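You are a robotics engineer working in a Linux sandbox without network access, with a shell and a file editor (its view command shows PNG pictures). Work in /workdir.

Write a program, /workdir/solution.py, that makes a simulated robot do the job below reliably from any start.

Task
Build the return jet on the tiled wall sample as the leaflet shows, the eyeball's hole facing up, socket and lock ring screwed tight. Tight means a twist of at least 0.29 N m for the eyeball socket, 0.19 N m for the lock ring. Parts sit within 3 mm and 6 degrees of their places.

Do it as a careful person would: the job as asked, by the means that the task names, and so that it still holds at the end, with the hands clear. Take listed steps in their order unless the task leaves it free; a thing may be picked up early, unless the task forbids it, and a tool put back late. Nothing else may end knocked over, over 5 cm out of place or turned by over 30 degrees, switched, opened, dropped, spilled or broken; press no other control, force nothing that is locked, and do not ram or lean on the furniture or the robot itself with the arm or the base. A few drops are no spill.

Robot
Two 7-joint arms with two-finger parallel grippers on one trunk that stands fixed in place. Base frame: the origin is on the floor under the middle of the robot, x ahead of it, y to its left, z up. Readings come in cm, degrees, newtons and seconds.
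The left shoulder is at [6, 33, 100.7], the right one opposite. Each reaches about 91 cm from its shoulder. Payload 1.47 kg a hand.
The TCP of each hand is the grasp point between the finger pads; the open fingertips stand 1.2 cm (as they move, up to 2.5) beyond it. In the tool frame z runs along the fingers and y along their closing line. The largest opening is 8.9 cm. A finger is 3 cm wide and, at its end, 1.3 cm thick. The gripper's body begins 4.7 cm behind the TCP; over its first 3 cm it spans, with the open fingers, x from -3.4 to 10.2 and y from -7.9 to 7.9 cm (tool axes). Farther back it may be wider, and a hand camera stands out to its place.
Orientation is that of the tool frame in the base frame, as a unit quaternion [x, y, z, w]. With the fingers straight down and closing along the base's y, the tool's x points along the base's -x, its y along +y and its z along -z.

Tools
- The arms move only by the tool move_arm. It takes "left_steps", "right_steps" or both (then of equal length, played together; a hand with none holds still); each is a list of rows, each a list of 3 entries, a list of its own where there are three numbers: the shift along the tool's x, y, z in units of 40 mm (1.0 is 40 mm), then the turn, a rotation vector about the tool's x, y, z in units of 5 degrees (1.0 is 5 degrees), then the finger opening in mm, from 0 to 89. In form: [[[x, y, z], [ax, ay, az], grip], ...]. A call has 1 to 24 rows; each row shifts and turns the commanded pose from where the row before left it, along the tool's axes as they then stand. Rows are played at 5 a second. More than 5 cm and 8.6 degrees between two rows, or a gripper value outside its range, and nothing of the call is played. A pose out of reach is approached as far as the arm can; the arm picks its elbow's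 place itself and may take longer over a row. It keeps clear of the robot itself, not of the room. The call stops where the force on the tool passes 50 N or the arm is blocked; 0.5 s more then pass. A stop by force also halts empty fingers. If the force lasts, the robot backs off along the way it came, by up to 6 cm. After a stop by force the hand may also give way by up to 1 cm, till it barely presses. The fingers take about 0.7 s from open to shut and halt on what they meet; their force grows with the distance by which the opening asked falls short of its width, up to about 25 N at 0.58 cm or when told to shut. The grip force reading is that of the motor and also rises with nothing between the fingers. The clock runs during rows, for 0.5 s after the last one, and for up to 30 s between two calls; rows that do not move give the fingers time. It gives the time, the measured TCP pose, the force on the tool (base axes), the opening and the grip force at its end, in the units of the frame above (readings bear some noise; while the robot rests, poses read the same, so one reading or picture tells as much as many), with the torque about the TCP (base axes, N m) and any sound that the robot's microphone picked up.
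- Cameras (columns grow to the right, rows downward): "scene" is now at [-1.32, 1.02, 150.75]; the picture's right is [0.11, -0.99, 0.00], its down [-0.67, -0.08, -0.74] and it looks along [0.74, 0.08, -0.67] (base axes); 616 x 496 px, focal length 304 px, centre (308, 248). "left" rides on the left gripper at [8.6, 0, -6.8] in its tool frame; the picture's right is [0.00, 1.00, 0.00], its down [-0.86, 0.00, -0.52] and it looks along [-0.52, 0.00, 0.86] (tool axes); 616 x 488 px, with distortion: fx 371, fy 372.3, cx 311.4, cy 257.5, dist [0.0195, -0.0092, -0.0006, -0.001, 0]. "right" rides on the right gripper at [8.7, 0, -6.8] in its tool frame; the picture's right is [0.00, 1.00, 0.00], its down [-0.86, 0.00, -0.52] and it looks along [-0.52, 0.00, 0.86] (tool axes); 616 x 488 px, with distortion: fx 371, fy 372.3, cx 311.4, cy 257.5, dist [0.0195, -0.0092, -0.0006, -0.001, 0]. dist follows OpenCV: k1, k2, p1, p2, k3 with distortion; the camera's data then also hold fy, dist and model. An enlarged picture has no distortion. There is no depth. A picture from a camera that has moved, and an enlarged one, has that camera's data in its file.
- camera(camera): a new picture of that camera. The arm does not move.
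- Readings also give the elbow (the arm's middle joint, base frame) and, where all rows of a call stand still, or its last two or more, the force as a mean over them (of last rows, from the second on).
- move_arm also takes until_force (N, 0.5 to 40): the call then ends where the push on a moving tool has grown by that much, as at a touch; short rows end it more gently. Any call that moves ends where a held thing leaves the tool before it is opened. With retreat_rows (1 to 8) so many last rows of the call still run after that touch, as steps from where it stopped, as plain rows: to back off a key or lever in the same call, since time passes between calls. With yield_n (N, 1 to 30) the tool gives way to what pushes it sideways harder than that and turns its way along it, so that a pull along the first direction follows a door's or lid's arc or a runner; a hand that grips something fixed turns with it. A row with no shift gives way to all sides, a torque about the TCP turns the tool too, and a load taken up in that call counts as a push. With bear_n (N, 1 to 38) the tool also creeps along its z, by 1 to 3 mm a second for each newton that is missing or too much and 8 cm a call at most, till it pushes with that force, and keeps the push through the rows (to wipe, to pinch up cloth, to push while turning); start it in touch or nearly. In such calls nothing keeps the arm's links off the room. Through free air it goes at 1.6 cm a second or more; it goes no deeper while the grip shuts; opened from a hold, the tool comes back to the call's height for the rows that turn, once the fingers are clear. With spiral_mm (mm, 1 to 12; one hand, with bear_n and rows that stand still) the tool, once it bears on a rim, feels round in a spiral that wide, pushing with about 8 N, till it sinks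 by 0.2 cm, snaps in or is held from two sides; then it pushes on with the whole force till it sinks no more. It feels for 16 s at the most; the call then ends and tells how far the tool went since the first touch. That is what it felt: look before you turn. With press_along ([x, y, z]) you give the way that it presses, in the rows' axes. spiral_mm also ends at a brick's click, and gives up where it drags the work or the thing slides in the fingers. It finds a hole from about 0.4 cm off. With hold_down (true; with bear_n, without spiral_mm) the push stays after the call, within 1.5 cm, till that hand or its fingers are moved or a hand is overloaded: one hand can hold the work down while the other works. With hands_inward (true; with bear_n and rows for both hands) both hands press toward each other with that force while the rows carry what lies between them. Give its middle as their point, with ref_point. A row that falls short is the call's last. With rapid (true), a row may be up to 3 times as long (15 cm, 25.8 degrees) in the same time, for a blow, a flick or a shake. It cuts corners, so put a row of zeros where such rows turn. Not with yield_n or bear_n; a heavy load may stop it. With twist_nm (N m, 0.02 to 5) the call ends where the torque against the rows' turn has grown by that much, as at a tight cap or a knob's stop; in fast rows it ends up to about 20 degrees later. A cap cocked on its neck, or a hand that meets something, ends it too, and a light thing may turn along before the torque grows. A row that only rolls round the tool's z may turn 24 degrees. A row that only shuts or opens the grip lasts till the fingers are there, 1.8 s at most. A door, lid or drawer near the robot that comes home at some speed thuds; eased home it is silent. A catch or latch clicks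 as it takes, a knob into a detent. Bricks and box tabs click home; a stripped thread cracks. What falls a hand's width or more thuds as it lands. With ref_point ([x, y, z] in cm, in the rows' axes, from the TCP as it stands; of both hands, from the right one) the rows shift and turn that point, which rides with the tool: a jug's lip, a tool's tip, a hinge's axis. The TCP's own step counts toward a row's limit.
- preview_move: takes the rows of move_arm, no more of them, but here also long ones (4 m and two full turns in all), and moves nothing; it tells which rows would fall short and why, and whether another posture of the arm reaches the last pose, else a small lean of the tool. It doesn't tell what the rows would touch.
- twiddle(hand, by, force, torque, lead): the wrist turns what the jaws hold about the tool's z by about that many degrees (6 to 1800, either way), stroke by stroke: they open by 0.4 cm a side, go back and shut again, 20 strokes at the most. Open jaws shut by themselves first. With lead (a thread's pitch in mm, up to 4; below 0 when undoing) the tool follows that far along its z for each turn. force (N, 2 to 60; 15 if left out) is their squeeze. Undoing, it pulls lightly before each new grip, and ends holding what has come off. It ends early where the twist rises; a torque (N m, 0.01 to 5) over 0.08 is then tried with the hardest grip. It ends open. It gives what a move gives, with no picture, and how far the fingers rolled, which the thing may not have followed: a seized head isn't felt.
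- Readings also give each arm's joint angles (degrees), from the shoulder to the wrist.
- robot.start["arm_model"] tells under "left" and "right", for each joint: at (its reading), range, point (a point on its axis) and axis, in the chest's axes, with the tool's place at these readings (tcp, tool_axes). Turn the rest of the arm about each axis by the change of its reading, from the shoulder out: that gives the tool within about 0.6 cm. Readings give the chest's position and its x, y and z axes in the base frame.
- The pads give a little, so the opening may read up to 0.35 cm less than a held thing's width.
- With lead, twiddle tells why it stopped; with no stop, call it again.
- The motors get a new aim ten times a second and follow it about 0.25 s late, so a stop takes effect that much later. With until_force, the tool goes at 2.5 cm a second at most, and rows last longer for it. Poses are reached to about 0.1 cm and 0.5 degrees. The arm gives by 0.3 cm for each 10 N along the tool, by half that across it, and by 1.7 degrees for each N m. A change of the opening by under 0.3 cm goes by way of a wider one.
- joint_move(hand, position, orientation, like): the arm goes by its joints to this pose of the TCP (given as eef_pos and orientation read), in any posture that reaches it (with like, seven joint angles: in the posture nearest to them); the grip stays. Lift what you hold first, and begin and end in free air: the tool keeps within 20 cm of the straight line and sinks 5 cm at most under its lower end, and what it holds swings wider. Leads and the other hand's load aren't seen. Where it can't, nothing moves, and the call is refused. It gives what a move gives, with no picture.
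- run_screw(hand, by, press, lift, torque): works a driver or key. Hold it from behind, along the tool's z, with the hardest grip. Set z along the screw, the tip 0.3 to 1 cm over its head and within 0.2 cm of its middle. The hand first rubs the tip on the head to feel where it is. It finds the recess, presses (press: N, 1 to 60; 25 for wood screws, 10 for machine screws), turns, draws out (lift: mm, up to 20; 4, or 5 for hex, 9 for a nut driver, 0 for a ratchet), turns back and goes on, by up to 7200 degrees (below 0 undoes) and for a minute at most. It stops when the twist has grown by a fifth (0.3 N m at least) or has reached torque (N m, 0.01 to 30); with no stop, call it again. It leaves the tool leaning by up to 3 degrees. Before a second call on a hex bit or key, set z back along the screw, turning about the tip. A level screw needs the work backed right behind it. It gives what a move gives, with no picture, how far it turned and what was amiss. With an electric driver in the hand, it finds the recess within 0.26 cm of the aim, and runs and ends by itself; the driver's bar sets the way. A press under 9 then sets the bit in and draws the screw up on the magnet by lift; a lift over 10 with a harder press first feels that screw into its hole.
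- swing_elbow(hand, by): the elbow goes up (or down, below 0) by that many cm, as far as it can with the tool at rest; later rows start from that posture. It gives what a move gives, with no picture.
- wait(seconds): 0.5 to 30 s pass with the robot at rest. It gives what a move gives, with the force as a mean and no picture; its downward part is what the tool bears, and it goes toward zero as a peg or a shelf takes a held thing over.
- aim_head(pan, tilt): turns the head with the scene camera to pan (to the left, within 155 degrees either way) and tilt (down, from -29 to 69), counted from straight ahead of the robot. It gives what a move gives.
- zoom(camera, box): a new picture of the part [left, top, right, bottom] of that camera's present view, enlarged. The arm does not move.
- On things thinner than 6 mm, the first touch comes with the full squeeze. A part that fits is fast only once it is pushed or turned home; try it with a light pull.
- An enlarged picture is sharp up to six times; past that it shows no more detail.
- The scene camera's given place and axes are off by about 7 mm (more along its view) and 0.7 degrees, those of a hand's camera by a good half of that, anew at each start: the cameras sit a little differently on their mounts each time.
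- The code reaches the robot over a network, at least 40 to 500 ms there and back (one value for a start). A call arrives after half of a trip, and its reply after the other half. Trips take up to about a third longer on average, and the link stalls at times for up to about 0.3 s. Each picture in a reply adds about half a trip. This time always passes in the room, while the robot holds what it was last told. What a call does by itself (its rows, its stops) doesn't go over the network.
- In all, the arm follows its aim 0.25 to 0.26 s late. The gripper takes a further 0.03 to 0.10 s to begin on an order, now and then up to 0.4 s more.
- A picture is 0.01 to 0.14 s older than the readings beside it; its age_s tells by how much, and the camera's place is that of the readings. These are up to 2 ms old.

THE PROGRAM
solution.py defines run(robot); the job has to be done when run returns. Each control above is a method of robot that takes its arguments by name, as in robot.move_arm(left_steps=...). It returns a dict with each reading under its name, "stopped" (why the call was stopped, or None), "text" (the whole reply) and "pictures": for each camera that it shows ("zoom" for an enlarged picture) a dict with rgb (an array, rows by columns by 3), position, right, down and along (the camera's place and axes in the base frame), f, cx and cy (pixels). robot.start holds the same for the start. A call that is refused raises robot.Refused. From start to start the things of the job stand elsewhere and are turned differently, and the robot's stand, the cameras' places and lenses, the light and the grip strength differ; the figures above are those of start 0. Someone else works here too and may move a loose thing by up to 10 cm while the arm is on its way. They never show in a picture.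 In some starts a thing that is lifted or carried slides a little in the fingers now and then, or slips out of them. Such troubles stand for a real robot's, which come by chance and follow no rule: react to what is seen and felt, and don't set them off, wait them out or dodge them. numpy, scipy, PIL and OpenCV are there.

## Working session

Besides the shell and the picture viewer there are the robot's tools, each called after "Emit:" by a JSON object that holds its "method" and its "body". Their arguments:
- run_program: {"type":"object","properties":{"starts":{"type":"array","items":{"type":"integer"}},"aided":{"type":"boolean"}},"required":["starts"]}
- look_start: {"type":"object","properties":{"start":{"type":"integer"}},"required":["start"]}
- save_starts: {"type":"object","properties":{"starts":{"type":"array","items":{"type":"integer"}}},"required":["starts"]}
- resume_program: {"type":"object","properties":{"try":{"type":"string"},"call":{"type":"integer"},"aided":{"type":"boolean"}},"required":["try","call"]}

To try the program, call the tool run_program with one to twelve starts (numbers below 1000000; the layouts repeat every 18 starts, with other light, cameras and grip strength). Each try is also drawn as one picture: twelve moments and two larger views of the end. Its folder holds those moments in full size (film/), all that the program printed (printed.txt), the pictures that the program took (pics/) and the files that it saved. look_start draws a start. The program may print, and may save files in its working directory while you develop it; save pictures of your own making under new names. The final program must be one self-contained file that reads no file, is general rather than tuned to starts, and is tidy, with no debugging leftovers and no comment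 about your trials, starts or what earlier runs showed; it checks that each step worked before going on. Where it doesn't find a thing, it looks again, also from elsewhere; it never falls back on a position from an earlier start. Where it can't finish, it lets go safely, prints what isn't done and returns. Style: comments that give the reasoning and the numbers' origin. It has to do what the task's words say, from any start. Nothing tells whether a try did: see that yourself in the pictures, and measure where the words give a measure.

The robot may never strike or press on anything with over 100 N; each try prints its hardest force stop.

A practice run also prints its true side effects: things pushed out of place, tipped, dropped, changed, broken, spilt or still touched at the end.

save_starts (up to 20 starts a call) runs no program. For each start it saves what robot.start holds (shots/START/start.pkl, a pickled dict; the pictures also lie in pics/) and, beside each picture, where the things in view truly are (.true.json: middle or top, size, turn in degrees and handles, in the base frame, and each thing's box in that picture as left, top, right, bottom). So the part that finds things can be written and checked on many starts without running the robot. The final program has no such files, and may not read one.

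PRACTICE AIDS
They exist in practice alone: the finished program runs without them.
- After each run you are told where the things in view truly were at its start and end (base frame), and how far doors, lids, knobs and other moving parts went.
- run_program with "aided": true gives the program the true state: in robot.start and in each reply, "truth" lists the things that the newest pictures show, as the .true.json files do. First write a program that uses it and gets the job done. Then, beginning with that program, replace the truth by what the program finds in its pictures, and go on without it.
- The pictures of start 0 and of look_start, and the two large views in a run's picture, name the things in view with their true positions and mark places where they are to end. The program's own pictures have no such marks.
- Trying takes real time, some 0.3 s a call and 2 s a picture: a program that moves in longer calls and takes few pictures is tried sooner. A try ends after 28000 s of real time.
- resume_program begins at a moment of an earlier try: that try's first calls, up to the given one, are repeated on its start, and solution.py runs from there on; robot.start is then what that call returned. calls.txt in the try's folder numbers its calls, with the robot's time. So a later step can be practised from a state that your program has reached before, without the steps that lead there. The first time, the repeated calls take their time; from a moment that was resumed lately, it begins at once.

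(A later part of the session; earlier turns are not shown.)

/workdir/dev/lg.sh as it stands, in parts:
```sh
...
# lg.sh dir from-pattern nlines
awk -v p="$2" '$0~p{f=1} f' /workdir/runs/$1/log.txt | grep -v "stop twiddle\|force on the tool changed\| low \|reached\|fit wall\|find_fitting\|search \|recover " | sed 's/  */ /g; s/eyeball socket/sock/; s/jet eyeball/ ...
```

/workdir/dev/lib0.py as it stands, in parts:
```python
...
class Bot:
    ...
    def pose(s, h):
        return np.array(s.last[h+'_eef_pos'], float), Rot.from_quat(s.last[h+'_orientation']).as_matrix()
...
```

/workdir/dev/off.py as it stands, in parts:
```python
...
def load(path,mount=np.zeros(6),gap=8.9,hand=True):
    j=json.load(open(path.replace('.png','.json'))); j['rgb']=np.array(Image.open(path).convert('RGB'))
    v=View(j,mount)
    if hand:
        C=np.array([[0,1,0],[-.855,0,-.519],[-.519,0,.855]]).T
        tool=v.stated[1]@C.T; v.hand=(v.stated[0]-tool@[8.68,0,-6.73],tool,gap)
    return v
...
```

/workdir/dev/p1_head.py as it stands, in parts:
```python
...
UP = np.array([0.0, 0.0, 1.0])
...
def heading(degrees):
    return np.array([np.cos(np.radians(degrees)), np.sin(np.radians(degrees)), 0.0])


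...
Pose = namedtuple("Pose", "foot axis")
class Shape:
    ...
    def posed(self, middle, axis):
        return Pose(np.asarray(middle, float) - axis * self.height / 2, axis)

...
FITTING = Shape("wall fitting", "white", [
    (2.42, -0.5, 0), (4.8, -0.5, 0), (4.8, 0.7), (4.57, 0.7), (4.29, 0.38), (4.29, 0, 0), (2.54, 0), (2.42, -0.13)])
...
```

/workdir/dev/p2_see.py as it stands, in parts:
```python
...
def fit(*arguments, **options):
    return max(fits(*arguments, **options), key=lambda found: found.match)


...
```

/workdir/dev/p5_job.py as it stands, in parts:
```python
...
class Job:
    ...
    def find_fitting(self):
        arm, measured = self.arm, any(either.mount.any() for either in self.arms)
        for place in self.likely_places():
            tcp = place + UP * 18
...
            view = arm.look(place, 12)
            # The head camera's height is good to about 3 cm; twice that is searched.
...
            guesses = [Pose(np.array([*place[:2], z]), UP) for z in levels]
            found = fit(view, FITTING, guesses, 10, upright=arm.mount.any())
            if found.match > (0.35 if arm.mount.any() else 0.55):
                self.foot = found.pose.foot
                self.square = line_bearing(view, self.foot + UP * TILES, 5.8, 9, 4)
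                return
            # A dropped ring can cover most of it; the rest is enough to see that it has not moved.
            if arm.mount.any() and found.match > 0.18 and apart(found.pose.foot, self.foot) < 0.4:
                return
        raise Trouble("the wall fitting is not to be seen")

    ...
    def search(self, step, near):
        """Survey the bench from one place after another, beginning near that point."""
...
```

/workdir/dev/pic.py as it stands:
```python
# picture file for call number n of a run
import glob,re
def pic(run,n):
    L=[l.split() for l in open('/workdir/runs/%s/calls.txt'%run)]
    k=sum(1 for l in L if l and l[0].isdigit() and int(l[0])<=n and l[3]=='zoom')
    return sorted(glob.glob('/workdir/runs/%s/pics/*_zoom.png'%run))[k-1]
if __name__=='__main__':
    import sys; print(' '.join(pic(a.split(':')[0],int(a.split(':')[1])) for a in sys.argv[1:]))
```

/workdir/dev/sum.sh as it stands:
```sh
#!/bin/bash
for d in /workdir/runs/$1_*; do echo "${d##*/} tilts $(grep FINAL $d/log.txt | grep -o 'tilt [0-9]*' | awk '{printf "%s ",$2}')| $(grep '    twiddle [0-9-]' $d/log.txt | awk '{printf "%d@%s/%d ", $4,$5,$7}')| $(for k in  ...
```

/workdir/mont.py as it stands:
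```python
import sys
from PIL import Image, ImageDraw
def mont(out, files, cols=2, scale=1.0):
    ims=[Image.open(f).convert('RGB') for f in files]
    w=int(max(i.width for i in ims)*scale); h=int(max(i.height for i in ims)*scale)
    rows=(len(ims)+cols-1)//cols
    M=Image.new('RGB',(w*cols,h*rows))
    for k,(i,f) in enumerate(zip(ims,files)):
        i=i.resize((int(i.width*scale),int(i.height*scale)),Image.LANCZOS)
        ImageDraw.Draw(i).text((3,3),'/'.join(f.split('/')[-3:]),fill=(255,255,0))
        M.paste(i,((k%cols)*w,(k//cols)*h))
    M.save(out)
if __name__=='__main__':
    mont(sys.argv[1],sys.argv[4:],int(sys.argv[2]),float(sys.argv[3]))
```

```bash
cd /workdir/dev; ./sum.sh 036 | cut -c1-200 | grep "start67\|33333\|500002\|8128"; grep "wall fitting\|mount\|TROUBLE\|===" ../runs/036_start500002/log.txt | sed 's/  */ /g; s/wall fitting//; s/foot z//' | cut -c1-90 | head -48
```

```text
036_start33333 tilts 0 0 0 1 0 | 960@0.1/615 50@0.45/50 50@0.38/50 50@0.33/50 275@0.1/12 50@0.45/15 50@0.45/50 50@0.38/50 50@0.33/0 50@0.33/0 740@0.1/541 50@0.34/2 50@0.34/1 | 0 0 1 0 
036_start500002 tilts 0 0 0 1 0 | 916@0.1/773 50@0.45/1 50@0.45/0 824@0.1/542 50@0.34/1 50@0.34/1 | 1 0 1 0 
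036_start67 tilts 0 0 0 1 0 | 939@0.1/665 50@0.45/50 50@0.38/50 50@0.33/21 50@0.33/0 50@0.33/1 787@0.1/541 50@0.34/2 50@0.34/2 | 3 0 1 1 
036_start8128 tilts 0 0 0 2 0 | 1033@0.1/774 50@0.45/1 50@0.45/1 908@0.1/541 50@0.34/10 50@0.34/0 50@0.34/0 | 1 0 1 0 
 8 14.2 fit  n19 0.89 mid [64.68 0.03 78.55]  78.20 tilt 0.4 
 10 17.8 fit  n3 0.96 mid [64.68 -0.02 78.45]  78.10 tilt 0.4 
 13 23.4 fit  n3 0.47 mid [65.4 -0.59 78.95]  78.60 tilt 3.9 
 13 23.4 !! TROUBLE the  is not where it was
 16 28.7 fit  n19 0.90 mid [64.67 0.01 78.52]  78.17 tilt 0.6 
 18 31.6 fit  n3 0.98 mid [64.68 -0.01 78.46]  78.11 tilt 0.3 
 21 36.9 fit  n3 0.49 mid [65.38 -0.49 78.94]  78.59 tilt 5.1 
 21 36.9 !! TROUBLE the  is not where it was
 24 42.7 fit  n19 0.90 mid [64.69 -0.01 78.47]  78.12 tilt 0.6 
 26 45.5 fit  n3 0.98 mid [64.71 -0.02 78.45]  78.10 tilt 0.4 
 29 50.7 fit  n3 0.56 mid [65.66 -0.81 78.73]  78.38 tilt 1.7 
 32 57.5 fit  n3 0.97 mid [65.39 0.83 78.8 ]  78.45 tilt 0.3 
 35 62.4 fit  n3 0.94 mid [65.53 -0.02 78.62]  78.27 tilt 0.1 
 36 66.2 mount [ 0.4 -0.74 -0.24 -0.12 0.02 0.43] foot [65.52 -0. 78.29] square 90
 49 86.7 fit  n1 0.93 mid [65.41 0.12 78.51]  78.16 tilt 0.5 
 51 88.5 fit  n3 0.98 mid [65.41 0.14 78.52]  78.17 tilt 0.3 
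 54 93.8 fit  n3 0.97 mid [65.46 -0.07 78.58]  78.23 tilt 0.3 
 57 100.5 fit  n3 0.96 mid [65.52 0.18 78.6 ]  78.25 tilt 0.2 
 60 105.3 fit  n3 0.95 mid [65.48 0.08 78.59]  78.24 tilt 0.2 
 61 109.0 mount [-0.05 -0.06 -0.12 0.08 0.15 -0.28] foot [65.49 0.06 78.3 ] square 89
 67 115.0 === install rubber gasket
 83 138.4 fit  n1 0.92 mid [65.48 0.07 78.65]  78.30 tilt 0.0 
 91 148.0 fit  n1 0.95 mid [65.5 0.06 78.65]  78.30 tilt 0.0 
 96 158.4 === install face ring
 115 191.6 fit  n1 0.94 mid [65.47 0.04 78.65]  78.30 tilt 0.0 
 124 202.9 fit  n1 0.92 mid [65.48 0.06 78.65]  78.30 tilt 0.0 
 124 202.9 === install eyeball socket
 142 240.0 fit  n1 0.86 mid [65.53 -0.02 78.65]  78.30 tilt 0.0 
 168 279.6 low  n1 0.34
 168 279.6 !! TROUBLE the  is not where it was
 172 287.0 low  n1 0.35
 179 296.2 low  n1 0.31
 183 299.4 low  n1 0.40
 187 306.7 fit  n1 0.84 mid [65. -0.1 78.65]  78.30 tilt 0.0 
 199 328.4 fit  n1 0.96 mid [65.02 -0.1 78.65]  78.30 tilt 0.0 
 209 422.3 fit  n1 0.93 mid [65. -0.09 78.65]  78.30 tilt 0.0 
 209 422.3 === install jet eyeball
 224 445.2 fit  n1 0.90 mid [64.99 -0.11 78.65]  78.30 tilt 0.0 
 235 458.1 fit  n1 0.91 mid [65. -0.1 78.65]  78.30 tilt 0.0 
 235 458.1 === install lock ring
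 251 494.1 fit  n1 0.91 mid [65. -0.11 78.65]  78.30 tilt 0.0 
 262 515.0 fit  n1 0.95 mid [64.95 -0.13 78.65]  78.30 tilt 0.0 
 274 594.2 fit  n1 0.93 mid [64.97 -0.13 78.65]  78.30 tilt 0.0 
```

```bash
cd /workdir/dev; awk '$1>=124 && $1<=190' ../runs/036_start500002/log.txt | grep -v " low \|wall fitting\|reached" | sed 's/  */ /g; s/foot z [0-9.]*//; s/z\[[^]]*\]//; s/eyeball socket/sock/' | cut -c1-110 | head -40; python3 /workdir/mont.py /workdir/tmp/a.png 3 0.6 $(python3 pic.py 036_start500002:13 036_start500002:32 036_start500002:142 036_start500002:168 036_start500002:172 036_start500002:187)
```

```text
 124 202.9 fit face ring n1 0.86 mid [65.55 0.16 79.25]  tilt 0.1 TRUE [65.5, 0.1, 79.2]  tilt 0
 124 202.9 fit face ring n1 0.75 mid [65.55 0.16 79. ]  tilt 179.2 TRUE [65.5, 0.1, 79.2]  tilt 0
 124 202.9 === install sock
 124 202.9 approach sock left
 127 212.4 grip [ 57.86 -17.59 78.65] roll 0 lean 0.0 room 1.31
 130 217.8 fit sock n1 0.93 mid [ 57.95 -17.65 76.24]  tilt 0.1 TRUE [57.9, -17.6, 76.2]  tilt 0
 130 217.8 fit sock n1 0.53 mid [ 57.79 -17.69 76.32]  tilt 179.8 TRUE [57.9, -17.6, 76.2]  tilt 0
 130 217.8 pick sock right
 130 217.8 grip [ 57.92 -17.66 78.66] roll 0 lean 0.0 room 1.32
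 136 229.2 fit sock n1 0.92 mid [ 57.86 -17.64 82.29]  tilt 0.2 TRUE [57.8, -17.6, 82.3]  tilt 0
 136 229.2 held [-0.06 0.04 4.78] skew 0.3 gap 5.70
 136 229.2 insert sock right
 142 240.0 fit sock n1 0.91 mid [65.51 -0.04 82.91]  tilt 0.4 TRUE [65.5, 0.0, 82.9]  tilt 0
 142 240.0 held [-0.13 -0.1 5.26] skew 0.1 gap 5.61
 147 245.1 fit sock n1 0.61 mid [65.3 0.03 80.4 ]  tilt 4.2 TRUE [65.5, 0.0, 80.3]  tilt 0
 147 245.1 fit sock n22 0.52 mid [65.1 0.05 80.57]  tilt 14.2 TRUE [65.5, 0.0, 80.3]  tilt 0
 147 245.1 held [-0.01 -0.04 6.15] skew 4.2 gap 4.68
 147 245.1 set_down sock right
 151 251.5 fit sock n1 0.71 mid [58.87 -6.55 83.16]  tilt 3.6 TRUE [58.9, -6.6, 83.1]  tilt 1
 151 251.5 fit sock n22 0.94 mid [58.93 -6.56 83.12]  tilt 1.1 TRUE [58.9, -6.6, 83.1]  tilt 1
 151 251.5 held [-0.07 0.11 6.31] skew 1.2 gap 4.68
 153 257.0 stop move_arm stopped in row 13 (right hand): the force on the tool changed by as much as was asked
 153 257.0 letgo [-6.77 -6.57 -0.22]
 154 258.1 approach sock right
 154 258.1 grip [58.74 -6.66 82.66] roll -60 lean 0.0 room 1.56
 158 263.5 fit sock n1 0.94 mid [58.84 -6.64 80.25]  tilt 0.0 TRUE [58.8, -6.7, 80.2]  tilt 0
 158 263.5 fit sock n1 0.52 mid [58.83 -6.78 80.36]  tilt 179.8 TRUE [58.8, -6.7, 80.2]  tilt 0
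 158 263.5 pick sock right
 158 263.5 grip [58.83 -6.69 82.66] roll -60 lean 0.0 room 1.56
 165 274.1 fit sock n1 0.93 mid [58.66 -6.69 82.72]  tilt 0.1 TRUE [58.6, -6.7, 82.7]  tilt 0
 165 274.1 held [-0.06 -0.01 4.62] skew 0.4 gap 5.60
 165 274.1 insert sock right
 168 279.6 fit sock n1 0.93 mid [65.65 0.05 83.34]  tilt 0.2 TRUE [65.7, 0.0, 83.3]  tilt 0
 168 279.6 held [-0.09 0. 4.55] skew 0.5 gap 5.60
 168 279.6 recover sock right
 168 279.6 find_fitting right
 183 299.4 insert sock right
 187 306.7 fit sock n1 0.92 mid [65.29 0.07 82.98]  tilt 0.6 TRUE [65.3, 0.1, 82.9]  tilt 1
 187 306.7 held [-0.11 0. 4.91] skew 0.4 gap 5.60
```

View /workdir/tmp/a.png

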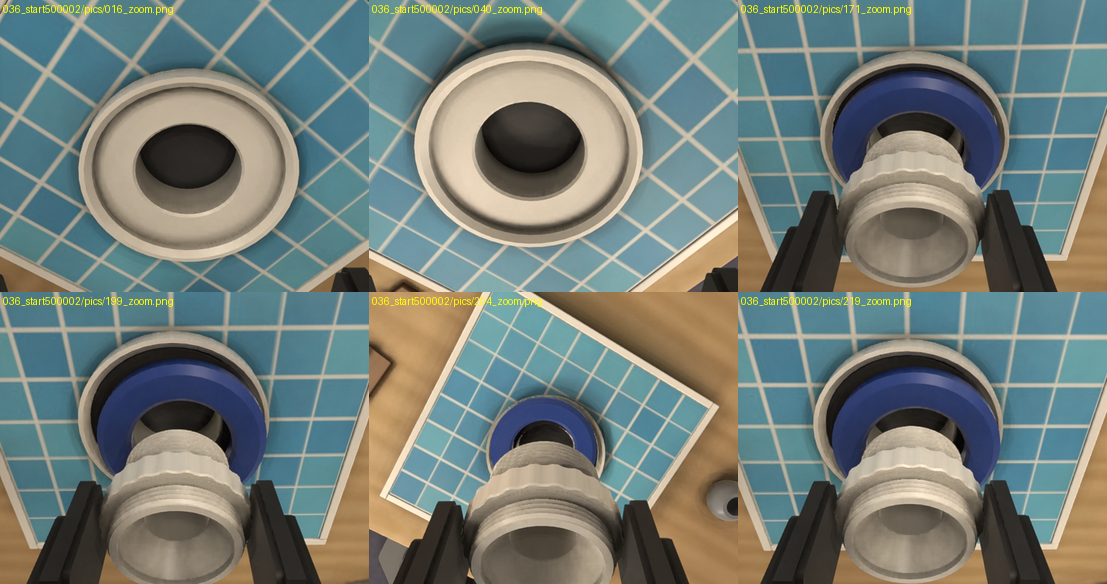

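```bash
cd /workdir/dev; sed -n 142,168p ../runs/036_start500002/calls.txt | awk '{printf "%s:%s:%s ",$1,$2,substr($4,1,1)}'; echo; awk '$1>=184 && $1<=212' ../runs/036_start500002/log.txt | grep -v " low \|wall fitting\|reached" | sed 's/  */ /g; s/foot z [0-9.]*//; s/z\[[^]]*\]//; s/eyeball socket/sock/' | cut -c1-110 | head -16; python3 /workdir/mont.py /workdir/tmp/a.png 3 0.6 $(python3 pic.py 036_start500002:147 036_start500002:151 036_start500002:158 036_start500002:165 036_start500002:194 036_start500002:199)
```

```text
142:240.1:z 143:242.4:m 144:243.3:m 145:244.2:m 146:245.1:m 147:245.2:z 148:247.6:m 149:249.3:m 150:251.5:m 151:251.7:z 152:253.7:m 153:257.0:m 154:258.1:m 155:259.6:m 156:262.6:m 157:263.5:m 158:263.6:z 159:265.6:m 160:267.3:m 161:268.2:m 162:270.8:m 163:272.4:m 164:274.1:m 165:274.2:z 166:276.5:m 167:279.6:m 168:279.7:z 
 187 306.7 fit sock n1 0.92 mid [65.29 0.07 82.98]  tilt 0.6 TRUE [65.3, 0.1, 82.9]  tilt 1
 187 306.7 held [-0.11 0. 4.91] skew 0.4 gap 5.60
 191 310.4 fit sock n1 0.91 mid [65.07 -0.11 81.1 ]  tilt 0.4 TRUE [65.1, -0.1, 81.1]  tilt 0
 191 310.4 held [-0.18 0. 4.95] skew 0.8 gap 5.60
 192 312.8 stop move_arm stopped in row 7 (right hand): the force on the tool changed by as much as was asked;
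 194 321.7 start_thread [-0.03 0.01 -0.43] [-3.3, -1.7, 5.7]
 194 321.7 letgo [-0.04 0. -0.43]
 195 323.2 approach sock right
 195 323.2 grip [64.99 -0.11 82.76] roll 80 lean 0.4 room 1.20
 199 328.4 fit sock n1 0.87 mid [65.01 -0.11 80.09]  tilt 0.1 TRUE [65.0, -0.1, 80.1]  tilt 0
 199 328.4 screw sock right
 205 396.6 stop twiddle the twist at the wrist rose to the torque asked for
 205 396.6 twiddle 916.49773851591 0.1 rolled 773.0 [65.0, -0.11, 82.12]
 206 408.8 stop twiddle the twist at the wrist rose to the torque asked for
 206 408.8 twiddle 50 0.45 rolled 1.0 [65.0, -0.13, 82.14]
 207 420.3 stop twiddle the twist at the wrist rose to the torque asked for
```

View /workdir/tmp/a.png

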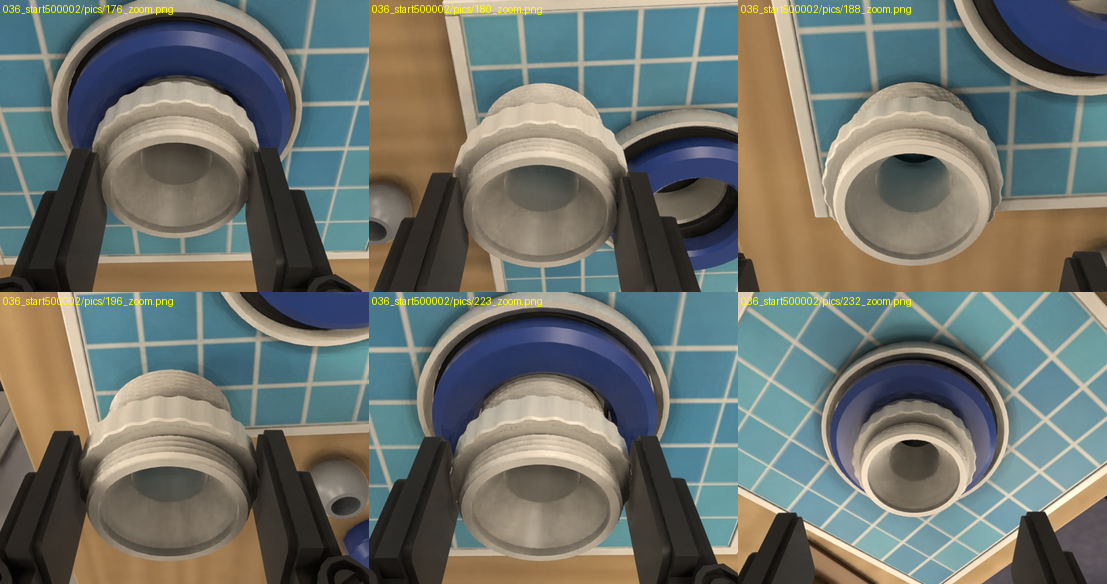

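```bash
cd /workdir/dev; cat > t14.py <<'EOF'
exec(open('/workdir/dev/off.py').read())
from pic import pic
import re
rng=np.random.default_rng(0); cases=[]
for d in sorted(glob.glob('/workdir/runs/036_*')):
    run=d.split('/')[-1]
    L=[l for l in open(d+'/log.txt') if 'fit wall fitting n3' in l]
    for l in L[:3]:
        m=np.array(re.search(r'mid \[([^]]*)\]',l).group(1).split(),float); v=load(pic(run,int(l.split()[0])))
        ref=fit(v,FITTING,[FITTING.posed(m+UP*z,UP) for z in (-.4,0,.4)],0.8); ref=fit(v,FITTING,[Pose(ref.pose.foot+UP*z,UP) for z in (-.4,0,.4)],0.8)
        for k in range(3): cases.append((v,ref,ref.pose.foot+heading(rng.uniform(0,360))*1.5+UP*rng.uniform(-.7,.7)))
def A(v,g): return fit(v,FITTING,[Pose(g+UP*z,UP) for z in (-.6,0,.6)],2.0)
def B(v,g): return fit(v,FITTING,[Pose(g+UP*z,UP) for z in np.arange(-1.6,1.7,.4)],2.0)
def C(v,g):
    f=B(v,g); return max(f,fit(v,FITTING,[Pose(f.pose.foot+UP*z,UP) for z in np.arange(-1.2,1.3,.4)],1.6),key=lambda f:f.match)
def D(v,g): return fit(v,FITTING,[Pose(g+[x,y,z],UP) for x in (-1,0,1) for y in (-1,0,1) for z in (-.6,0,.6)],0.9)
for F_ in (A,B,C,D):
    t=time.time(); r=np.array([F_(v,g).match for v,ref,g in cases]); print(F_.__name__,len(r),(r<0.8).sum(),np.sort(r)[:6].round(2),'%.2fs'%((time.time()-t)/len(r)))
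print(min(c[1].match for c in cases))
EOF
python3 t14.py
```

```text
A 108 31 [0.44 0.45 0.46 0.46 0.47 0.48] 0.36s
B 108 33 [0.37 0.39 0.41 0.42 0.42 0.42] 0.44s
C 108 0 [0.93 0.93 0.93 0.94 0.94 0.94] 0.81s
D 108 0 [0.93 0.93 0.93 0.94 0.94 0.94] 0.61s
0.9333333333333333
```

```bash
cd /workdir/dev; ls; wc -l p*.py; cat mk.sh; cat p5_job.py
```

```text
MM.pkl
ba.py
bak
dat.py
dbg.py
ds7.pkl
e1.py
e2.py
e3.py
e4.py
e5.py
e6.py
e7.py
e8.py
ed.py
fake.py
g1.py
g2.py
g3.py
g4.py
g5.py
g6.py
g7.py
g8.py
g9.py
geo.py
lg.sh
lib0.py
lib1.py
m7.pkl
m7b.pkl
mk.sh
off.py
p1_head.py
p2_see.py
p3_find.py
p4_arm.py
p5_job.py
pic.py
sh.sh
sum.sh
t1.py
t10.py
t11.py
t12.py
t13.py
t14.py
t2.py
t3.py
t4.py
t5.py
t6.py
t7.py
t8.py
t9.py
x1.py
x2.py
x3.py
x4.py
x5.py
x6.py
  199 p1_head.py
  222 p2_see.py
   81 p3_find.py
  145 p4_arm.py
  736 p5_job.py
    8 pic.py
 1391 total
#!/bin/bash
cd /workdir/dev; cat p1_head.py p2_see.py p3_find.py p4_arm.py p5_job.py "$@" > ../solution.py; python3 -m py_compile ../solution.py && wc -l ../solution.py


# ---------------------------------------------------------------- the job

# Levels over the floor of the fitting's recess, measured in pictures and by touch.
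BENCH, RAILS, TILES, RIM = -4.3, -2.6, -0.3, 0.7

# seat: the level of the part's foot when fitted; lands: its level where it meets its thread.
# band: the height over the foot at which it is gripped; bite: how far past that the fingertips go.
# match: the least share of its outline that must be seen; other things reach 0.1 less at most.
# lead: the thread's pitch in mm.  twists: N m to tighten with, the first about half as much
# again as is asked; the later ones, still over it, are for pads that slip.
Step = namedtuple("Step", "shape seat lands band bite match lead twists")
STEPS = (Step(GASKET, 0.0, 0.0, 0.16, 0.42, 0.48, 0, ()),
         Step(FACE_RING, 0.37, 0.37, 0.35, 0.3, 0.6, 0, ()),
         Step(SOCKET, -0.9, -0.2, 2.85, 0.35, 0.62, 2.5, (0.45, 0.38, 0.33)),
         Step(EYEBALL, 2.22, 2.22, 1.45, 0.5, 0.72, 0, ()),
         Step(LOCK_RING, 2.63, 3.1, 0.7, 0.4, 0.6, 2.0, (0.34, 0.28, 0.23)))
BALL, LOCK = STEPS[3:]
ROUNDS = 16     # of looking and acting, for one part; without trouble it takes two to four


def hand_points(opening):
    """Points on the fingertips and on the rest of the hand in tool axes, from the gripper's data."""
    def box(xs, ys, zs):
        spans = [np.linspace(a, b, int(abs(b - a) / 1.2) + 2) for a, b in (xs, ys, zs)]
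        points = np.stack(np.meshgrid(*spans), axis=-1).reshape(-1, 3)
        return np.vstack([points, points * [1, -1, 1]])

    tip, inner = tip_depth(opening), opening / 2
    fingers = box((-1.5, 1.5), (inner, inner + 1.3), (tip - 2.5, tip))
    links = box((-1.5, 1.5), (inner, inner + 3.4), (-4.7, tip - 2.5))
    body = box((-3.4, 10.2), (0, 7.9), (-7.7, -4.7))
    flange = box((-5, 5), (0, 5), (-12, -10))
    return fingers, np.vstack([links, body, flange])


def opening_for(step):
    return min(2 * step.shape.radius + 1.4, WIDEST)


def headroom(step, pose):
    """How far the fingertips rise from their grip to the top of the part."""
    return step.shape.highest(pose) - (pose.foot + pose.axis * step.band)[2] + step.bite


class Job:
    """Each round looks at where the part really is and then does what that calls for, so a part
    that was moved, slid or fell is dealt with like any other."""

    def __init__(self, robot):
        self.robot = robot
        self.arms = [Arm(robot, "right"), Arm(robot, "left")]
        self.arm = self.arms[0]     # the one at work; the other is parked
        self.foot = None            # of the fitting
        self.square = 0.0           # bearing of the sample's edges
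        self.rest = None            # middle of the gasket's rest and bearing of its rails
        self.places = {}            # shape: pose, of the loose parts as last seen
        self.fitted = {}            # shape: level, of the parts that are in place
        self.held = None            # pose in tool axes of the part in the hand
        self.twist = 0              # N m that the part in question has been tightened with
        self.misses = []            # where the part in question was expected and not seen

    # ------------------------------------------------------------ getting about

    def solids(self, but=None):
        """The fitting and what is in it, as (shape, pose)."""
        return [(shape, Pose(self.foot + UP * level, UP))
                for shape, level in {FITTING: 0.0, **self.fitted}.items() if shape is not but]

    def off_sample(self, points):
        """How far the points lie outside the 20.8 cm square of the sample, seen from above."""
        return abs((points - self.foot) @ rot(UP * self.square))[..., :2].max(axis=-1) - 10.4

    def room(self, tcp, tool, step, pose):
        """The least distance from the open hand to the things round the part.
        The fingertips may come down to whatever the part lies on."""
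        fingers, rest = (points @ tool.T + tcp for points in hand_points(opening_for(step)))
        points = np.vstack([fingers, rest, self.arm.wrist(tcp, tool) - 7 * np.eye(3)])
        floor = self.foot[2]
        # Each thing is its outline from above, as distances outside it, and its top.
        things = [(self.foot[0] - 19 - points[:, 0], floor + BENCH), (self.off_sample(points), floor + TILES)]
        for shape, place in [*self.solids(), *self.places.items()]:
            if shape is not step.shape:
                radius = shape.radius if abs(place.axis[2]) > 0.9 else np.hypot(shape.radius, shape.height / 2)
                things.append((np.hypot(*(points - shape.middle(place)).T[:2]) - radius, shape.highest(place)))
        if self.rest is not None:
            things.append((np.hypot(*(points - self.rest[0]).T[:2]) - 7.1, floor + RAILS))
        gaps = [np.maximum(aside, points[:, 2] - top)[len(fingers) * (top < step.shape.lowest(pose) + 0.3):].min()
                for aside, top in things]
        # The leaflet stands behind the sample and the parts, at times closely, and leans back.
        leaflet = max(self.foot[0] + 16, pose.foot[0] + step.shape.radius + 2.5) + (points[:, 2] - floor - BENCH) / 4
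        # The bench ends at a wall some 57 to the right of the sample.
        return min(*gaps, (leaflet - points[:, 0]).min(), points[:, 1].min() - self.foot[1] + 54)

    def travel(self, tcp, tool):
        """Take the hand there over the top of everything, turning it well in front of the leaflet."""
        arm = self.arm
        if apart(arm.tcp, tcp) > 3 or np.linalg.norm(rotvec(arm.tool.T @ tool)) > 15:
            # The jet stands 5.1 high; a leant hand's farthest corner hangs lower than its fingers.
            lean = np.radians(max(angle(-UP, arm.tool[:, 2]), angle(-UP, tool[:, 2])))
            high = self.foot[2] + 6.5 + max(2.5, 12.9 * np.sin(lean) - 4.7 * np.cos(lean))
            start, goal = (arm.tcp, arm.tool), (tcp, tool)
            for end, limit in ((start, np.inf), (start, 3), (goal, 3), (goal, np.inf)):
                point = np.array([min(end[0][0], self.foot[0] + limit), end[0][1], max(end[0][2], high)])
                attitude = arm.attitude(point, *arm.angles(*end))
                if np.linalg.norm(point - arm.tcp) > 1 or np.linalg.norm(rotvec(arm.tool.T @ attitude)) > 15:
                    # Rising from the edge of its reach, the arm may fall a little short.
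                    with suppress(Short if end is start else ()):
                        arm.go(point, attitude, within=1.2)
                    arm.raise_elbow()
        arm.go(tcp, tool, step=2.0)

    def park(self):
        self.travel(self.arm.home, self.arm.attitude(self.arm.home, 0))

    def use(self, arm):
        if arm is not self.arm:
            self.park()
            self.arm = arm

    def use_for(self, point):
        """Change hands if the point lies well over on the other hand's side."""
        if point[1] * self.arm.side < -7:
            self.use(next(arm for arm in self.arms if arm is not self.arm))

    # ------------------------------------------------------------ finding the fitting

    def likely_places(self):
        """Where the fitting may be: where it was, then wherever the head camera sees the tiles."""
        if self.foot is not None:
            yield self.foot
            self.park()
        for pan, tilt in ((0, 45), (25, 45), (-25, 45), (0, 25), (0, 65)):
            self.robot.aim_head(pan=pan, tilt=tilt)
            tiles = tile_patch(View(self.robot.camera(camera="scene")["pictures"]["scene"]))
            if tiles is not None:
                yield tiles - UP * TILES

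    def find_fitting(self):
        arm, measured = self.arm, any(either.mount.any() for either in self.arms)
        for place in self.likely_places():
            tcp = place + UP * 18
            (arm.go if self.foot is None else self.travel)(tcp, arm.pitched(tcp, 0, 20))
            view = arm.look(place, 12)
            # The head camera's height is good to about 3 cm; twice that is searched.
            levels = [self.foot[2]] if measured else place[2] + np.arange(-6.3, 6.4, 0.7)
            guesses = [Pose(np.array([*place[:2], z]), UP) for z in levels]
            found = fit(view, FITTING, guesses, 10, upright=arm.mount.any())
            if found.match > (0.35 if arm.mount.any() else 0.55):
                self.foot = found.pose.foot
                self.square = line_bearing(view, self.foot + UP * TILES, 5.8, 9, 4)
                return
            # A dropped ring can cover most of it; the rest is enough to see that it has not moved.
            if arm.mount.any() and found.match > 0.18 and apart(found.pose.foot, self.foot) < 0.4:
                return
        raise Trouble("the wall fitting is not to be seen")

    def calibrate(self):
        """Work out how this hand's camera sits, from the empty fitting seen four ways and touched."""
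        arm, sightings = self.arm, []

        def sight(slack):
            view = arm.look(self.foot, 6.5)
            found = fit(view, FITTING, [Pose(self.foot + UP * z, UP) for z in (-0.6, 0, 0.6)], slack)
            if found.match < 0.5:
                raise Trouble("the wall fitting is not where it was")
            sightings.append(sighting(view, found.pose))

        for height, roll, pitch in ((13, 0, 25), (9, -100, 0), (9, 80, 0)):
            self.travel(self.foot + UP * height, arm.pitched(self.foot, roll, pitch))
            sight(2.0)
        arm.mount, self.foot, _ = calibrate(sightings, self.foot, felt=False)
        arm.go(self.foot + UP * 5, arm.attitude(self.foot, 0))
        arm.go(self.foot + UP * 3.2, within=0.15, wary=True)
        sight(0.6)
        # The open fingertips just span the fitting's rim.
        if not arm.feel(self.foot + UP * 1.0, step=0.12):
            raise Trouble("the rim of the wall fitting is not felt")
        felt = np.array([*self.foot[:2], arm.tcp[2] - tip_depth(arm.gap) - RIM])
        arm.mount, self.foot, error = calibrate(sightings, felt, felt=True)
        if error > 0.06:
            arm.mount = np.zeros(6)
            raise Trouble("the views of the wall fitting do not agree")

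    def sight_fitting(self, view, part):
        """Bring the fitting's place up to date from a view in which the (shape, pose) part covers some of it."""
        found = fit(view, FITTING, [Pose(self.foot, UP)], 0.6, [*self.solids(but=FITTING), part], upright=True)
        if found.match < 0.4:
            raise Trouble("the wall fitting is not where it was")
        self.foot = found.pose.foot

    # ------------------------------------------------------------ finding the parts

    def supports(self, step, point):
        """The heights at which the part's lowest point may lie there."""
        if apart(point, self.foot) < 4.5:
            levels = step.lands, 1.2
        elif self.off_sample(point) < 1:
            levels = (TILES, BENCH) if self.off_sample(point) > -1.5 else (TILES,)
        else:
            levels = (BENCH, RAILS) if step.shape is GASKET else (BENCH,)
        return [self.foot[2] + level for level in levels]

    def recognise(self, step, view, axis, guesses, slack):
        """The part's pose in the view, or None; guesses(axis) are the poses to try with an axis.

        The likely axis is tried first, then upside down, then all round if the match is not good yet.
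        A less likely way has to do clearly better.
        """
        shape, solids, best = step.shape, self.solids(), Fit(None)
        coloured = has_colour(shape.colour, view.smooth, self.arm.wood)

        def possible(found):
            ground = TILES if self.off_sample(shape.middle(found.pose)) < -2 else BENCH
            columns, rows = view.skin(shape, found.pose, solids).astype(int).T
            return (found.match >= step.match and coloured[rows, columns].sum() > 2 + len(rows) / 2
                    and shape.lowest(found.pose) > self.foot[2] + ground - 1.2)

        for axes in ([axis], [-axis], [axis, -axis, *leanings(axis, 12, 30, 53, 77, 100, 125, 150, 168)]):
            if len(axes) == 1 or best.match < step.match + 0.15:
                poses = [guess for way in axes for guess in guesses(way)]
                found = fits(view, shape, poses, slack, solids, coloured=coloured)
                found = max(filter(possible, found), key=lambda f: f.merit, default=best)
                if found.merit > 1.1 * best.merit:
                    best = found
        pose = best.pose
        if pose is None:
            return None
        # The gasket and the eyeball are alike at both ends.
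        if shape in (GASKET, EYEBALL) and pose.axis[2] < 0:
            pose = shape.posed(shape.middle(pose), -pose.axis)
        # Away from the fitting, a part that is close to lying flat does, which fixes its place better.
        # Seen along its axis, a thin ring changes too little with its tilt to tell 8 degrees from none.
        close = 8 if shape is GASKET and angle(view.eye - pose.foot, UP) < 25 else 4
        if angle(pose.axis, UP) < close and apart(pose.foot, self.foot) > 4.5:
            for z in self.supports(step, pose.foot):
                if abs(pose.foot[2] - z) < 0.5:
                    return refine(view, shape, Pose(view.at_level(view.project(pose.foot), z), UP), solids, z).pose
        return pose

    def note(self, shape, pose, view):
        """Keep the part's place.  A gasket at the level of the rails shows them through its hole."""
        self.places[shape] = pose
        if shape is GASKET and abs(pose.foot[2] - self.foot[2] - RAILS) < 0.01:
            self.rest = pose.foot, line_bearing(view, pose.foot, 0, 2.2, 2)

    def identify(self, step, wide, pixel):
        """Enlarge the view round that pixel and see whether the part is there, upright or not."""
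        shape = step.shape
        levels = self.supports(step, wide.at_level(pixel, self.foot[2] + shape.height / 2))
        under = [(wide.at_level(pixel, z + shape.height / 2), z) for z in levels]
        view = self.arm.look(under[-1][0], shape.radius + 3)
        pose = self.recognise(step, view, UP, lambda axis: [shape.resting(xy, axis, z) for xy, z in under], 3.0)
        if pose is None or sum(apart(miss, pose.foot) < 1 for miss in self.misses) > 1:
            return False
        self.note(shape, pose, view)
< truncated lines 329-505 >
..., corners[0])
        self.see_held(step)
        for (rank, corner), roll, pitch in product(enumerate(corners), range(-150, 151, 15), range(-70, 71, 5)):
            tool = arm.pitched(corner, roll, pitch)
            axis = tool @ self.held.axis
            # Let go at a slant, the part tips over its lowest edge; it is to land on the spot.
            tipping = shape.radius * (1 - max(axis[2], 0)) + shape.height / 2 * np.hypot(*axis[:2])
            pose = shape.resting(corner + unit(axis * [1, 1, 0]) * tipping, axis, corner[2])
            cost = angle(axis, UP) + 5 * rank + 0.02 * abs(roll - arm.roll)
            ways.append((cost, pose.foot - tool @ self.held.foot, tool, pose, corner))
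        for _, tcp, tool, pose, corner in sorted(ways, key=lambda way: way[0]):
            if (self.off_sample(pose.foot + unit(pose.axis * [1, 1, 0]) * shape.radius * pose.axis[2]) < -0.3
                    and arm.reaches(tcp, tool) and self.room(tcp, tool, step, pose) > 0.8):
                self.travel(tcp + UP * 2.5, tool)
                arm.feel(tcp - UP * 0.8)
                self.let_go(step, Pose(corner, UP))
                return
        raise Trouble(f"there is no room to put the {shape.name} down")

    def roll_to_insert(self, step):
        """A roll at which the hand can hold the part upright on its seat, or None.  A part to be
        screwed has to be along the wrist's axis, and the wrist is wound back for one long turn."""
        if step.lead:
            return -150 if angle(self.held.axis, -UP) < 3.5 else None
        level = max(step.lands, RIM) + 0.5
        for roll in sorted([self.arm.roll, *range(-150, 151, 15)], key=lambda r: abs(r - self.arm.roll)):
            tcp, tool = self.holding(step, level, roll)
            if self.arm.reaches(tcp, tool) and self.room(tcp, tool, step, Pose(self.foot + UP * level, UP)) > -0.1:
                return roll
        return None

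    def insert(self, step):
        """Line the part up over its seat by sight, lower it till it touches, and let go."""
        arm, shape = self.arm, step.shape
        # The rings are wider than the recess lets the fingers go; they drop the last few mm.
        touch = max(step.lands, RIM + step.bite - step.band)
        self.carry(step, self.foot)
        for _ in range(6):
            roll = self.roll_to_insert(step)
            if roll is None:
                return
            arm.go(*self.holding(step, touch + 3, roll), step=1.5, within=0.15)
            view = arm.look(self.foot + UP * (touch + 2), 7)
            self.see_held(step, view)
            self.sight_fitting(view, (shape, self.carried()))
            tcp, tool = self.holding(step, touch + 0.8, roll)
            if apart(tcp, arm.tcp) > 0.4 or np.linalg.norm(rotvec(arm.tool.T @ tool)) > 3:
                continue
            arm.go(tcp, tool, within=0.07, wary=True)
            before = self.held
            self.see_held(step)
            slid = np.linalg.norm(shape.middle(self.held) - shape.middle(before))
            if slid > 0.2 or angle(self.held.axis, before.axis) > 3:
                continue
            arm.feel(self.holding(step, step.lands - 0.5, roll)[0], force=4, step=0.15)
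            if step.lead:
                if self.carried().foot[2] > self.foot[2] + step.lands + 0.25:
                    continue
                self.start_thread()
            self.let_go(step, shape.posed(self.foot + UP * (step.lands + shape.height / 2), self.carried().axis))
            return
        raise Trouble(f"the {shape.name} does not line up with its seat")

    def nudge(self, pose):
        """Push a ring that hangs on the rim to the middle, with an open finger level with the rim."""
        arm, inward = self.arm, unit((self.foot - pose.foot) * [1, 1, 0])
        roll = (bearing(self.foot - arm.shoulder) - bearing(inward)) % 180 - 90
        tcp = np.array([*pose.foot[:2], self.foot[2] + RIM + 0.15 + tip_depth(WIDEST)])
        self.travel(tcp + UP * 3, arm.attitude(self.foot, roll))
        arm.feel(tcp)
        # Past the middle by the recess's play of 0.1, so that it is sure to drop in.
        end = self.foot + inward * (arm.gap / 2 - GASKET.radius + 0.12)
        arm.feel(np.array([*end[:2], arm.tcp[2]]), force=4, step=0.1)

    def press_gasket(self):
        """Whether the fingertips feel it lying flat; black in a dark recess is not seen well enough.
        With an edge on the recess's chamfer it feels 0.3 or more higher, and is rubbed round to drop in."""
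        arm, gap = self.arm, 4.4        # puts the fingertips on the ring and 0.5 clear of the recess's wall
        tcp = self.foot + UP * (GASKET.height + tip_depth(gap))
        arm.grip(gap)
        arm.go(tcp + UP * 1.0, arm.attitude(tcp, arm.roll), within=0.1, wary=True)
        arm.feel(tcp - UP * 0.3, step=0.1)
        arm.play([(arm.tcp, arm.tool)] * 6, bear_n=4)
        flat = abs(arm.tcp[2] - tcp[2]) < 0.2
        if not flat:
            arm.play([(arm.tcp + 0.3 * np.sin(np.pi * k / 24) ** 0.5 * heading(22 * k), arm.tool)
                      for k in range(1, 24)], bear_n=4)
        arm.go(arm.tcp + UP * 2, step=0.5)
        return flat

    def wipe_upright(self, step, pose):
        """Roll the eyeball in its socket by stroking its top with the fingertips.  Once its flat
        lies against them it turns no farther, so the stroke may be a little too long."""
        arm, gap = self.arm, 1.0
        pose = EYEBALL.posed(self.foot + UP * (step.seat + EYEBALL.height / 2), pose.axis)
        middle = EYEBALL.middle(pose)
        stroke = min(np.radians(angle(pose.axis, UP)) * EYEBALL.radius + 0.3, 1.4) * unit(pose.axis * [-1, -1, 0])
        tcp = np.array([*(middle - stroke / 2)[:2], EYEBALL.highest(pose) + tip_depth(gap)])
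        arm.grip(gap)
        self.travel(tcp + UP * 1.0, arm.attitude(tcp, arm.roll))
        if not arm.feel(tcp - UP * 0.6, step=0.1):
            raise Trouble("the eyeball is not felt")
        arm.play(arm.line(arm.tcp + stroke, arm.tool, 0.07), bear_n=3)
        arm.go(arm.tcp + UP * 1.5, step=0.5)
        self.places[EYEBALL] = EYEBALL.posed(middle, UP)

    # ------------------------------------------------------------ screwing

    def start_thread(self):
        """Turn the held part 300 degrees clockwise about its own axis while bearing on it lightly."""
        arm, turns = self.arm, [rot(-UP * by) for by in np.linspace(0, 150, 20)[1:]]
        for _ in range(2):
            foot = self.carried().foot
            if arm.play([(foot + turn @ (arm.tcp - foot), turn @ arm.tool) for turn in turns], bear_n=5, twist_nm=0.2):
                break

    def twiddle(self, step, by, torque):
        """Returns whether the torque was reached, and how far the fingers rolled."""
        arm = self.arm
        stopped = arm.call("twiddle", hand=arm.name, by=by, force=12, torque=torque, lead=step.lead)
        arm.opening = min(arm.gap, WIDEST)
        return "torque asked" in (stopped or ""), abs(arm.reply["fingers rolled"])

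    def straddle(self, step, level, roll):
        """Bring the open fingers round a part that stands on its thread at that level."""
        pose, tool = Pose(self.foot + UP * level, UP), self.arm.attitude(self.foot, roll)
        tcp = self.grip_at(step, pose, tool)
        self.reach_round(step, pose, tcp, tool)
        self.arm.go(tcp, tool, within=0.07)
        return pose

    def unscrew(self, step, by):
        self.arm.call("twiddle", hand=self.arm.name, by=-by, force=12, torque=0.7, lead=-step.lead)
        self.arm.grip(opening_for(step))
        self.arm.go(self.arm.tcp + UP * 5, wary=True)

    def screw(self, step, pose):
        """Run the part down its thread and tighten it.  Returns the twist that it holds, or 0 if not tight yet."""
        level = pose.foot[2] - self.foot[2]
        caught = level < step.lands - 0.07
        pose = self.straddle(step, level, -60 if caught else -150)
        if not caught:
            self.grasp(step, pose)
            self.start_thread()
            self.let_go(step, pose)
            return 0
        self.places[step.shape] = Pose(self.foot + UP * step.seat, UP)
        due = max(level - step.seat, 0) * 3600 / step.lead
        reached, rolled = self.twiddle(step, due + 200, 0.1)
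        if reached and rolled < due - 400 and self.twiddle(step, due - rolled, 0.1)[1] < 60:
            # It binds over a turn short of its seat.  Forcing it would spoil the thread.
            self.unscrew(step, (step.lands - level) * 3600 / step.lead + rolled + 200)
            raise Trouble(f"the {step.shape.name} is cross-threaded")
        if not reached or rolled < due - 400:
            return 0
        # The last 30 degrees take up the twist.  It is tight when it twice takes the torque
        # without turning.  Short strokes, since slipping pads would drag the loose sample round.
        for torque in step.twists:
            firm = 0
            for _ in range(4):
                reached, rolled = self.twiddle(step, 50, torque)
                if not reached:
                    break
                firm += rolled < 8
                if firm == 2:
                    return torque
        return 0

    # ------------------------------------------------------------ the whole

    def recover(self, step):
        """After trouble: open an empty hand, and make sure of the fitting's place."""
        if not self.has_width_of(step):
            self.held = None
        if self.held is None:
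            self.arm.grip(max(opening_for(step), min(self.arm.gap, WIDEST)))
            self.places.pop(step.shape, None)
        here = self.arm.tcp
        self.find_fitting()
        if self.held is None:
            self.search(step, here)

    def advance(self, step, pose):
        """Do what the pose of the loose part calls for.  Returns whether it is in place."""
        shape = step.shape
        middle = shape.middle(pose) - self.foot
        off, level, tilt = np.hypot(*middle[:2]), middle[2] - shape.height / 2, angle(pose.axis, UP)
        if shape is GASKET and off < 0.35 and level < RIM:
            return self.press_gasket()
        # A tilted eyeball is placed less exactly, but it cannot rest near its cup without being in it.
        seated = max(off / 0.25, abs(level - step.seat) / 0.2) < (3 if shape is EYEBALL else 1)
        if seated and tilt < 3 and (self.twist or not step.lead):
            return True
        if seated and shape is EYEBALL:
            self.wipe_upright(step, pose)
        elif step.lead and off < 0.25 and tilt < 3.5 and level < step.lands + 0.2:
            self.twist = self.screw(step, pose)
        elif shape in (GASKET, FACE_RING) and off < 1.5 and tilt < 20:
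            self.nudge(pose)
        else:
            self.pick(step, pose)
        return False

    def install(self, step):
        shape, troubled, self.twist = step.shape, False, 0
        for _ in range(ROUNDS):
            try:
                if troubled:
                    self.recover(step)
                    troubled = False
                if self.held is None and self.advance(step, self.approach(step)):
                    del self.places[shape]
                    self.fitted[shape] = step.seat
                    print(f"The {shape.name} is in place" + (f" and holds {self.twist} N m." if step.lead else "."))
                    return
                if self.held is not None and self.roll_to_insert(step) is not None:
                    self.insert(step)
                if self.held is not None:
                    self.set_down(step)
            except Trouble as trouble:
                print(f"Looking again: {trouble}.")
                troubled = True
        raise Lost(f"the {shape.name} would not go in")

    def eyeball_tilt(self):
        """How far it leans under the lock ring.  If it matches no small tilt, it leans a lot."""
        view = self.arm.look(self.foot + UP * 4, 4)
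        guesses = [EYEBALL.posed(self.foot + UP * (BALL.seat + EYEBALL.height / 2), axis)
                   for axis in (UP, *leanings(UP, 8, 16, 24))]
        found = fit(view, EYEBALL, guesses, 0.3, self.solids(but=EYEBALL))
        return angle(found.pose.axis, UP) if found.match > BALL.match - 0.15 else 90

    def free_eyeball(self):
        """Slacken the lock ring by half a turn, set the eyeball upright, and tighten again."""
        self.straddle(LOCK, LOCK.seat, 60)
        self.unscrew(LOCK, 180)
        self.fitted[LOCK_RING] += LOCK.lead / 20
        for step in (BALL, LOCK):
            self.places[step.shape] = Pose(self.foot + UP * self.fitted.pop(step.shape), UP)
            self.install(step)

    def check_eyeball(self):
        """The lock ring can roll it.  Of the 6 degrees allowed, 2 are kept for the error of the look."""
        for tries_left in (2, 1, 0):
            tilt = self.eyeball_tilt()
            if tilt < 4:
                print(f"The eyeball's hole faces up, {tilt:.1f} degrees off.")
                return
            if tries_left:
                print("Slackening the lock ring: the eyeball has rolled.")
                self.free_eyeball()
        raise Lost("the eyeball's hole does not stay up")

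    def prepare(self, arm):
        """Calibrate this hand's camera and look for the parts on its side."""
        for _ in range(4):
            try:
                self.use(arm)
                self.find_fitting()
                self.calibrate()
                self.survey(self.foot + [0, 22 * arm.side, 0], [s for s in STEPS if s.shape not in self.places])
                return
            except Trouble as trouble:
                print(f"Looking again: {trouble}.")
        raise Lost(f"the {arm.name} hand cannot make out the wall fitting")

    def build(self):
        for arm in self.arms:
            arm.go(np.array([*arm.tcp[:2], max(arm.tcp[2], arm.home[2] + 2)]))
            with suppress(Trouble):     # another posture does too, with more swings of the elbow
                arm.unwind(arm.home)
        for arm in self.arms:
            self.prepare(arm)
        for step in STEPS:
            self.install(step)
        self.check_eyeball()
        self.park()

    def give_up(self, step):
        """Put down what is held, open the hand and take it clear."""
        arm = self.arm
        if self.held is not None:
            with suppress(Trouble):
                self.set_down(step)
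        if self.held is not None:
            with suppress(Trouble):
                arm.feel(arm.tcp - UP * 15)
        with suppress(Trouble):
            arm.grip(WIDEST)
            if self.foot is not None:
                self.park()


def run(robot):
    job = Job(robot)
    try:
        job.build()
    except (Trouble, Lost) as trouble:
        undone = list(dropwhile(lambda step: step.shape in job.fitted, STEPS))
        job.give_up((undone or STEPS)[0])
        print(f"Giving up: {trouble}.")
        for step in undone:
            print(f"Not done: the {step.shape.name}.")
```

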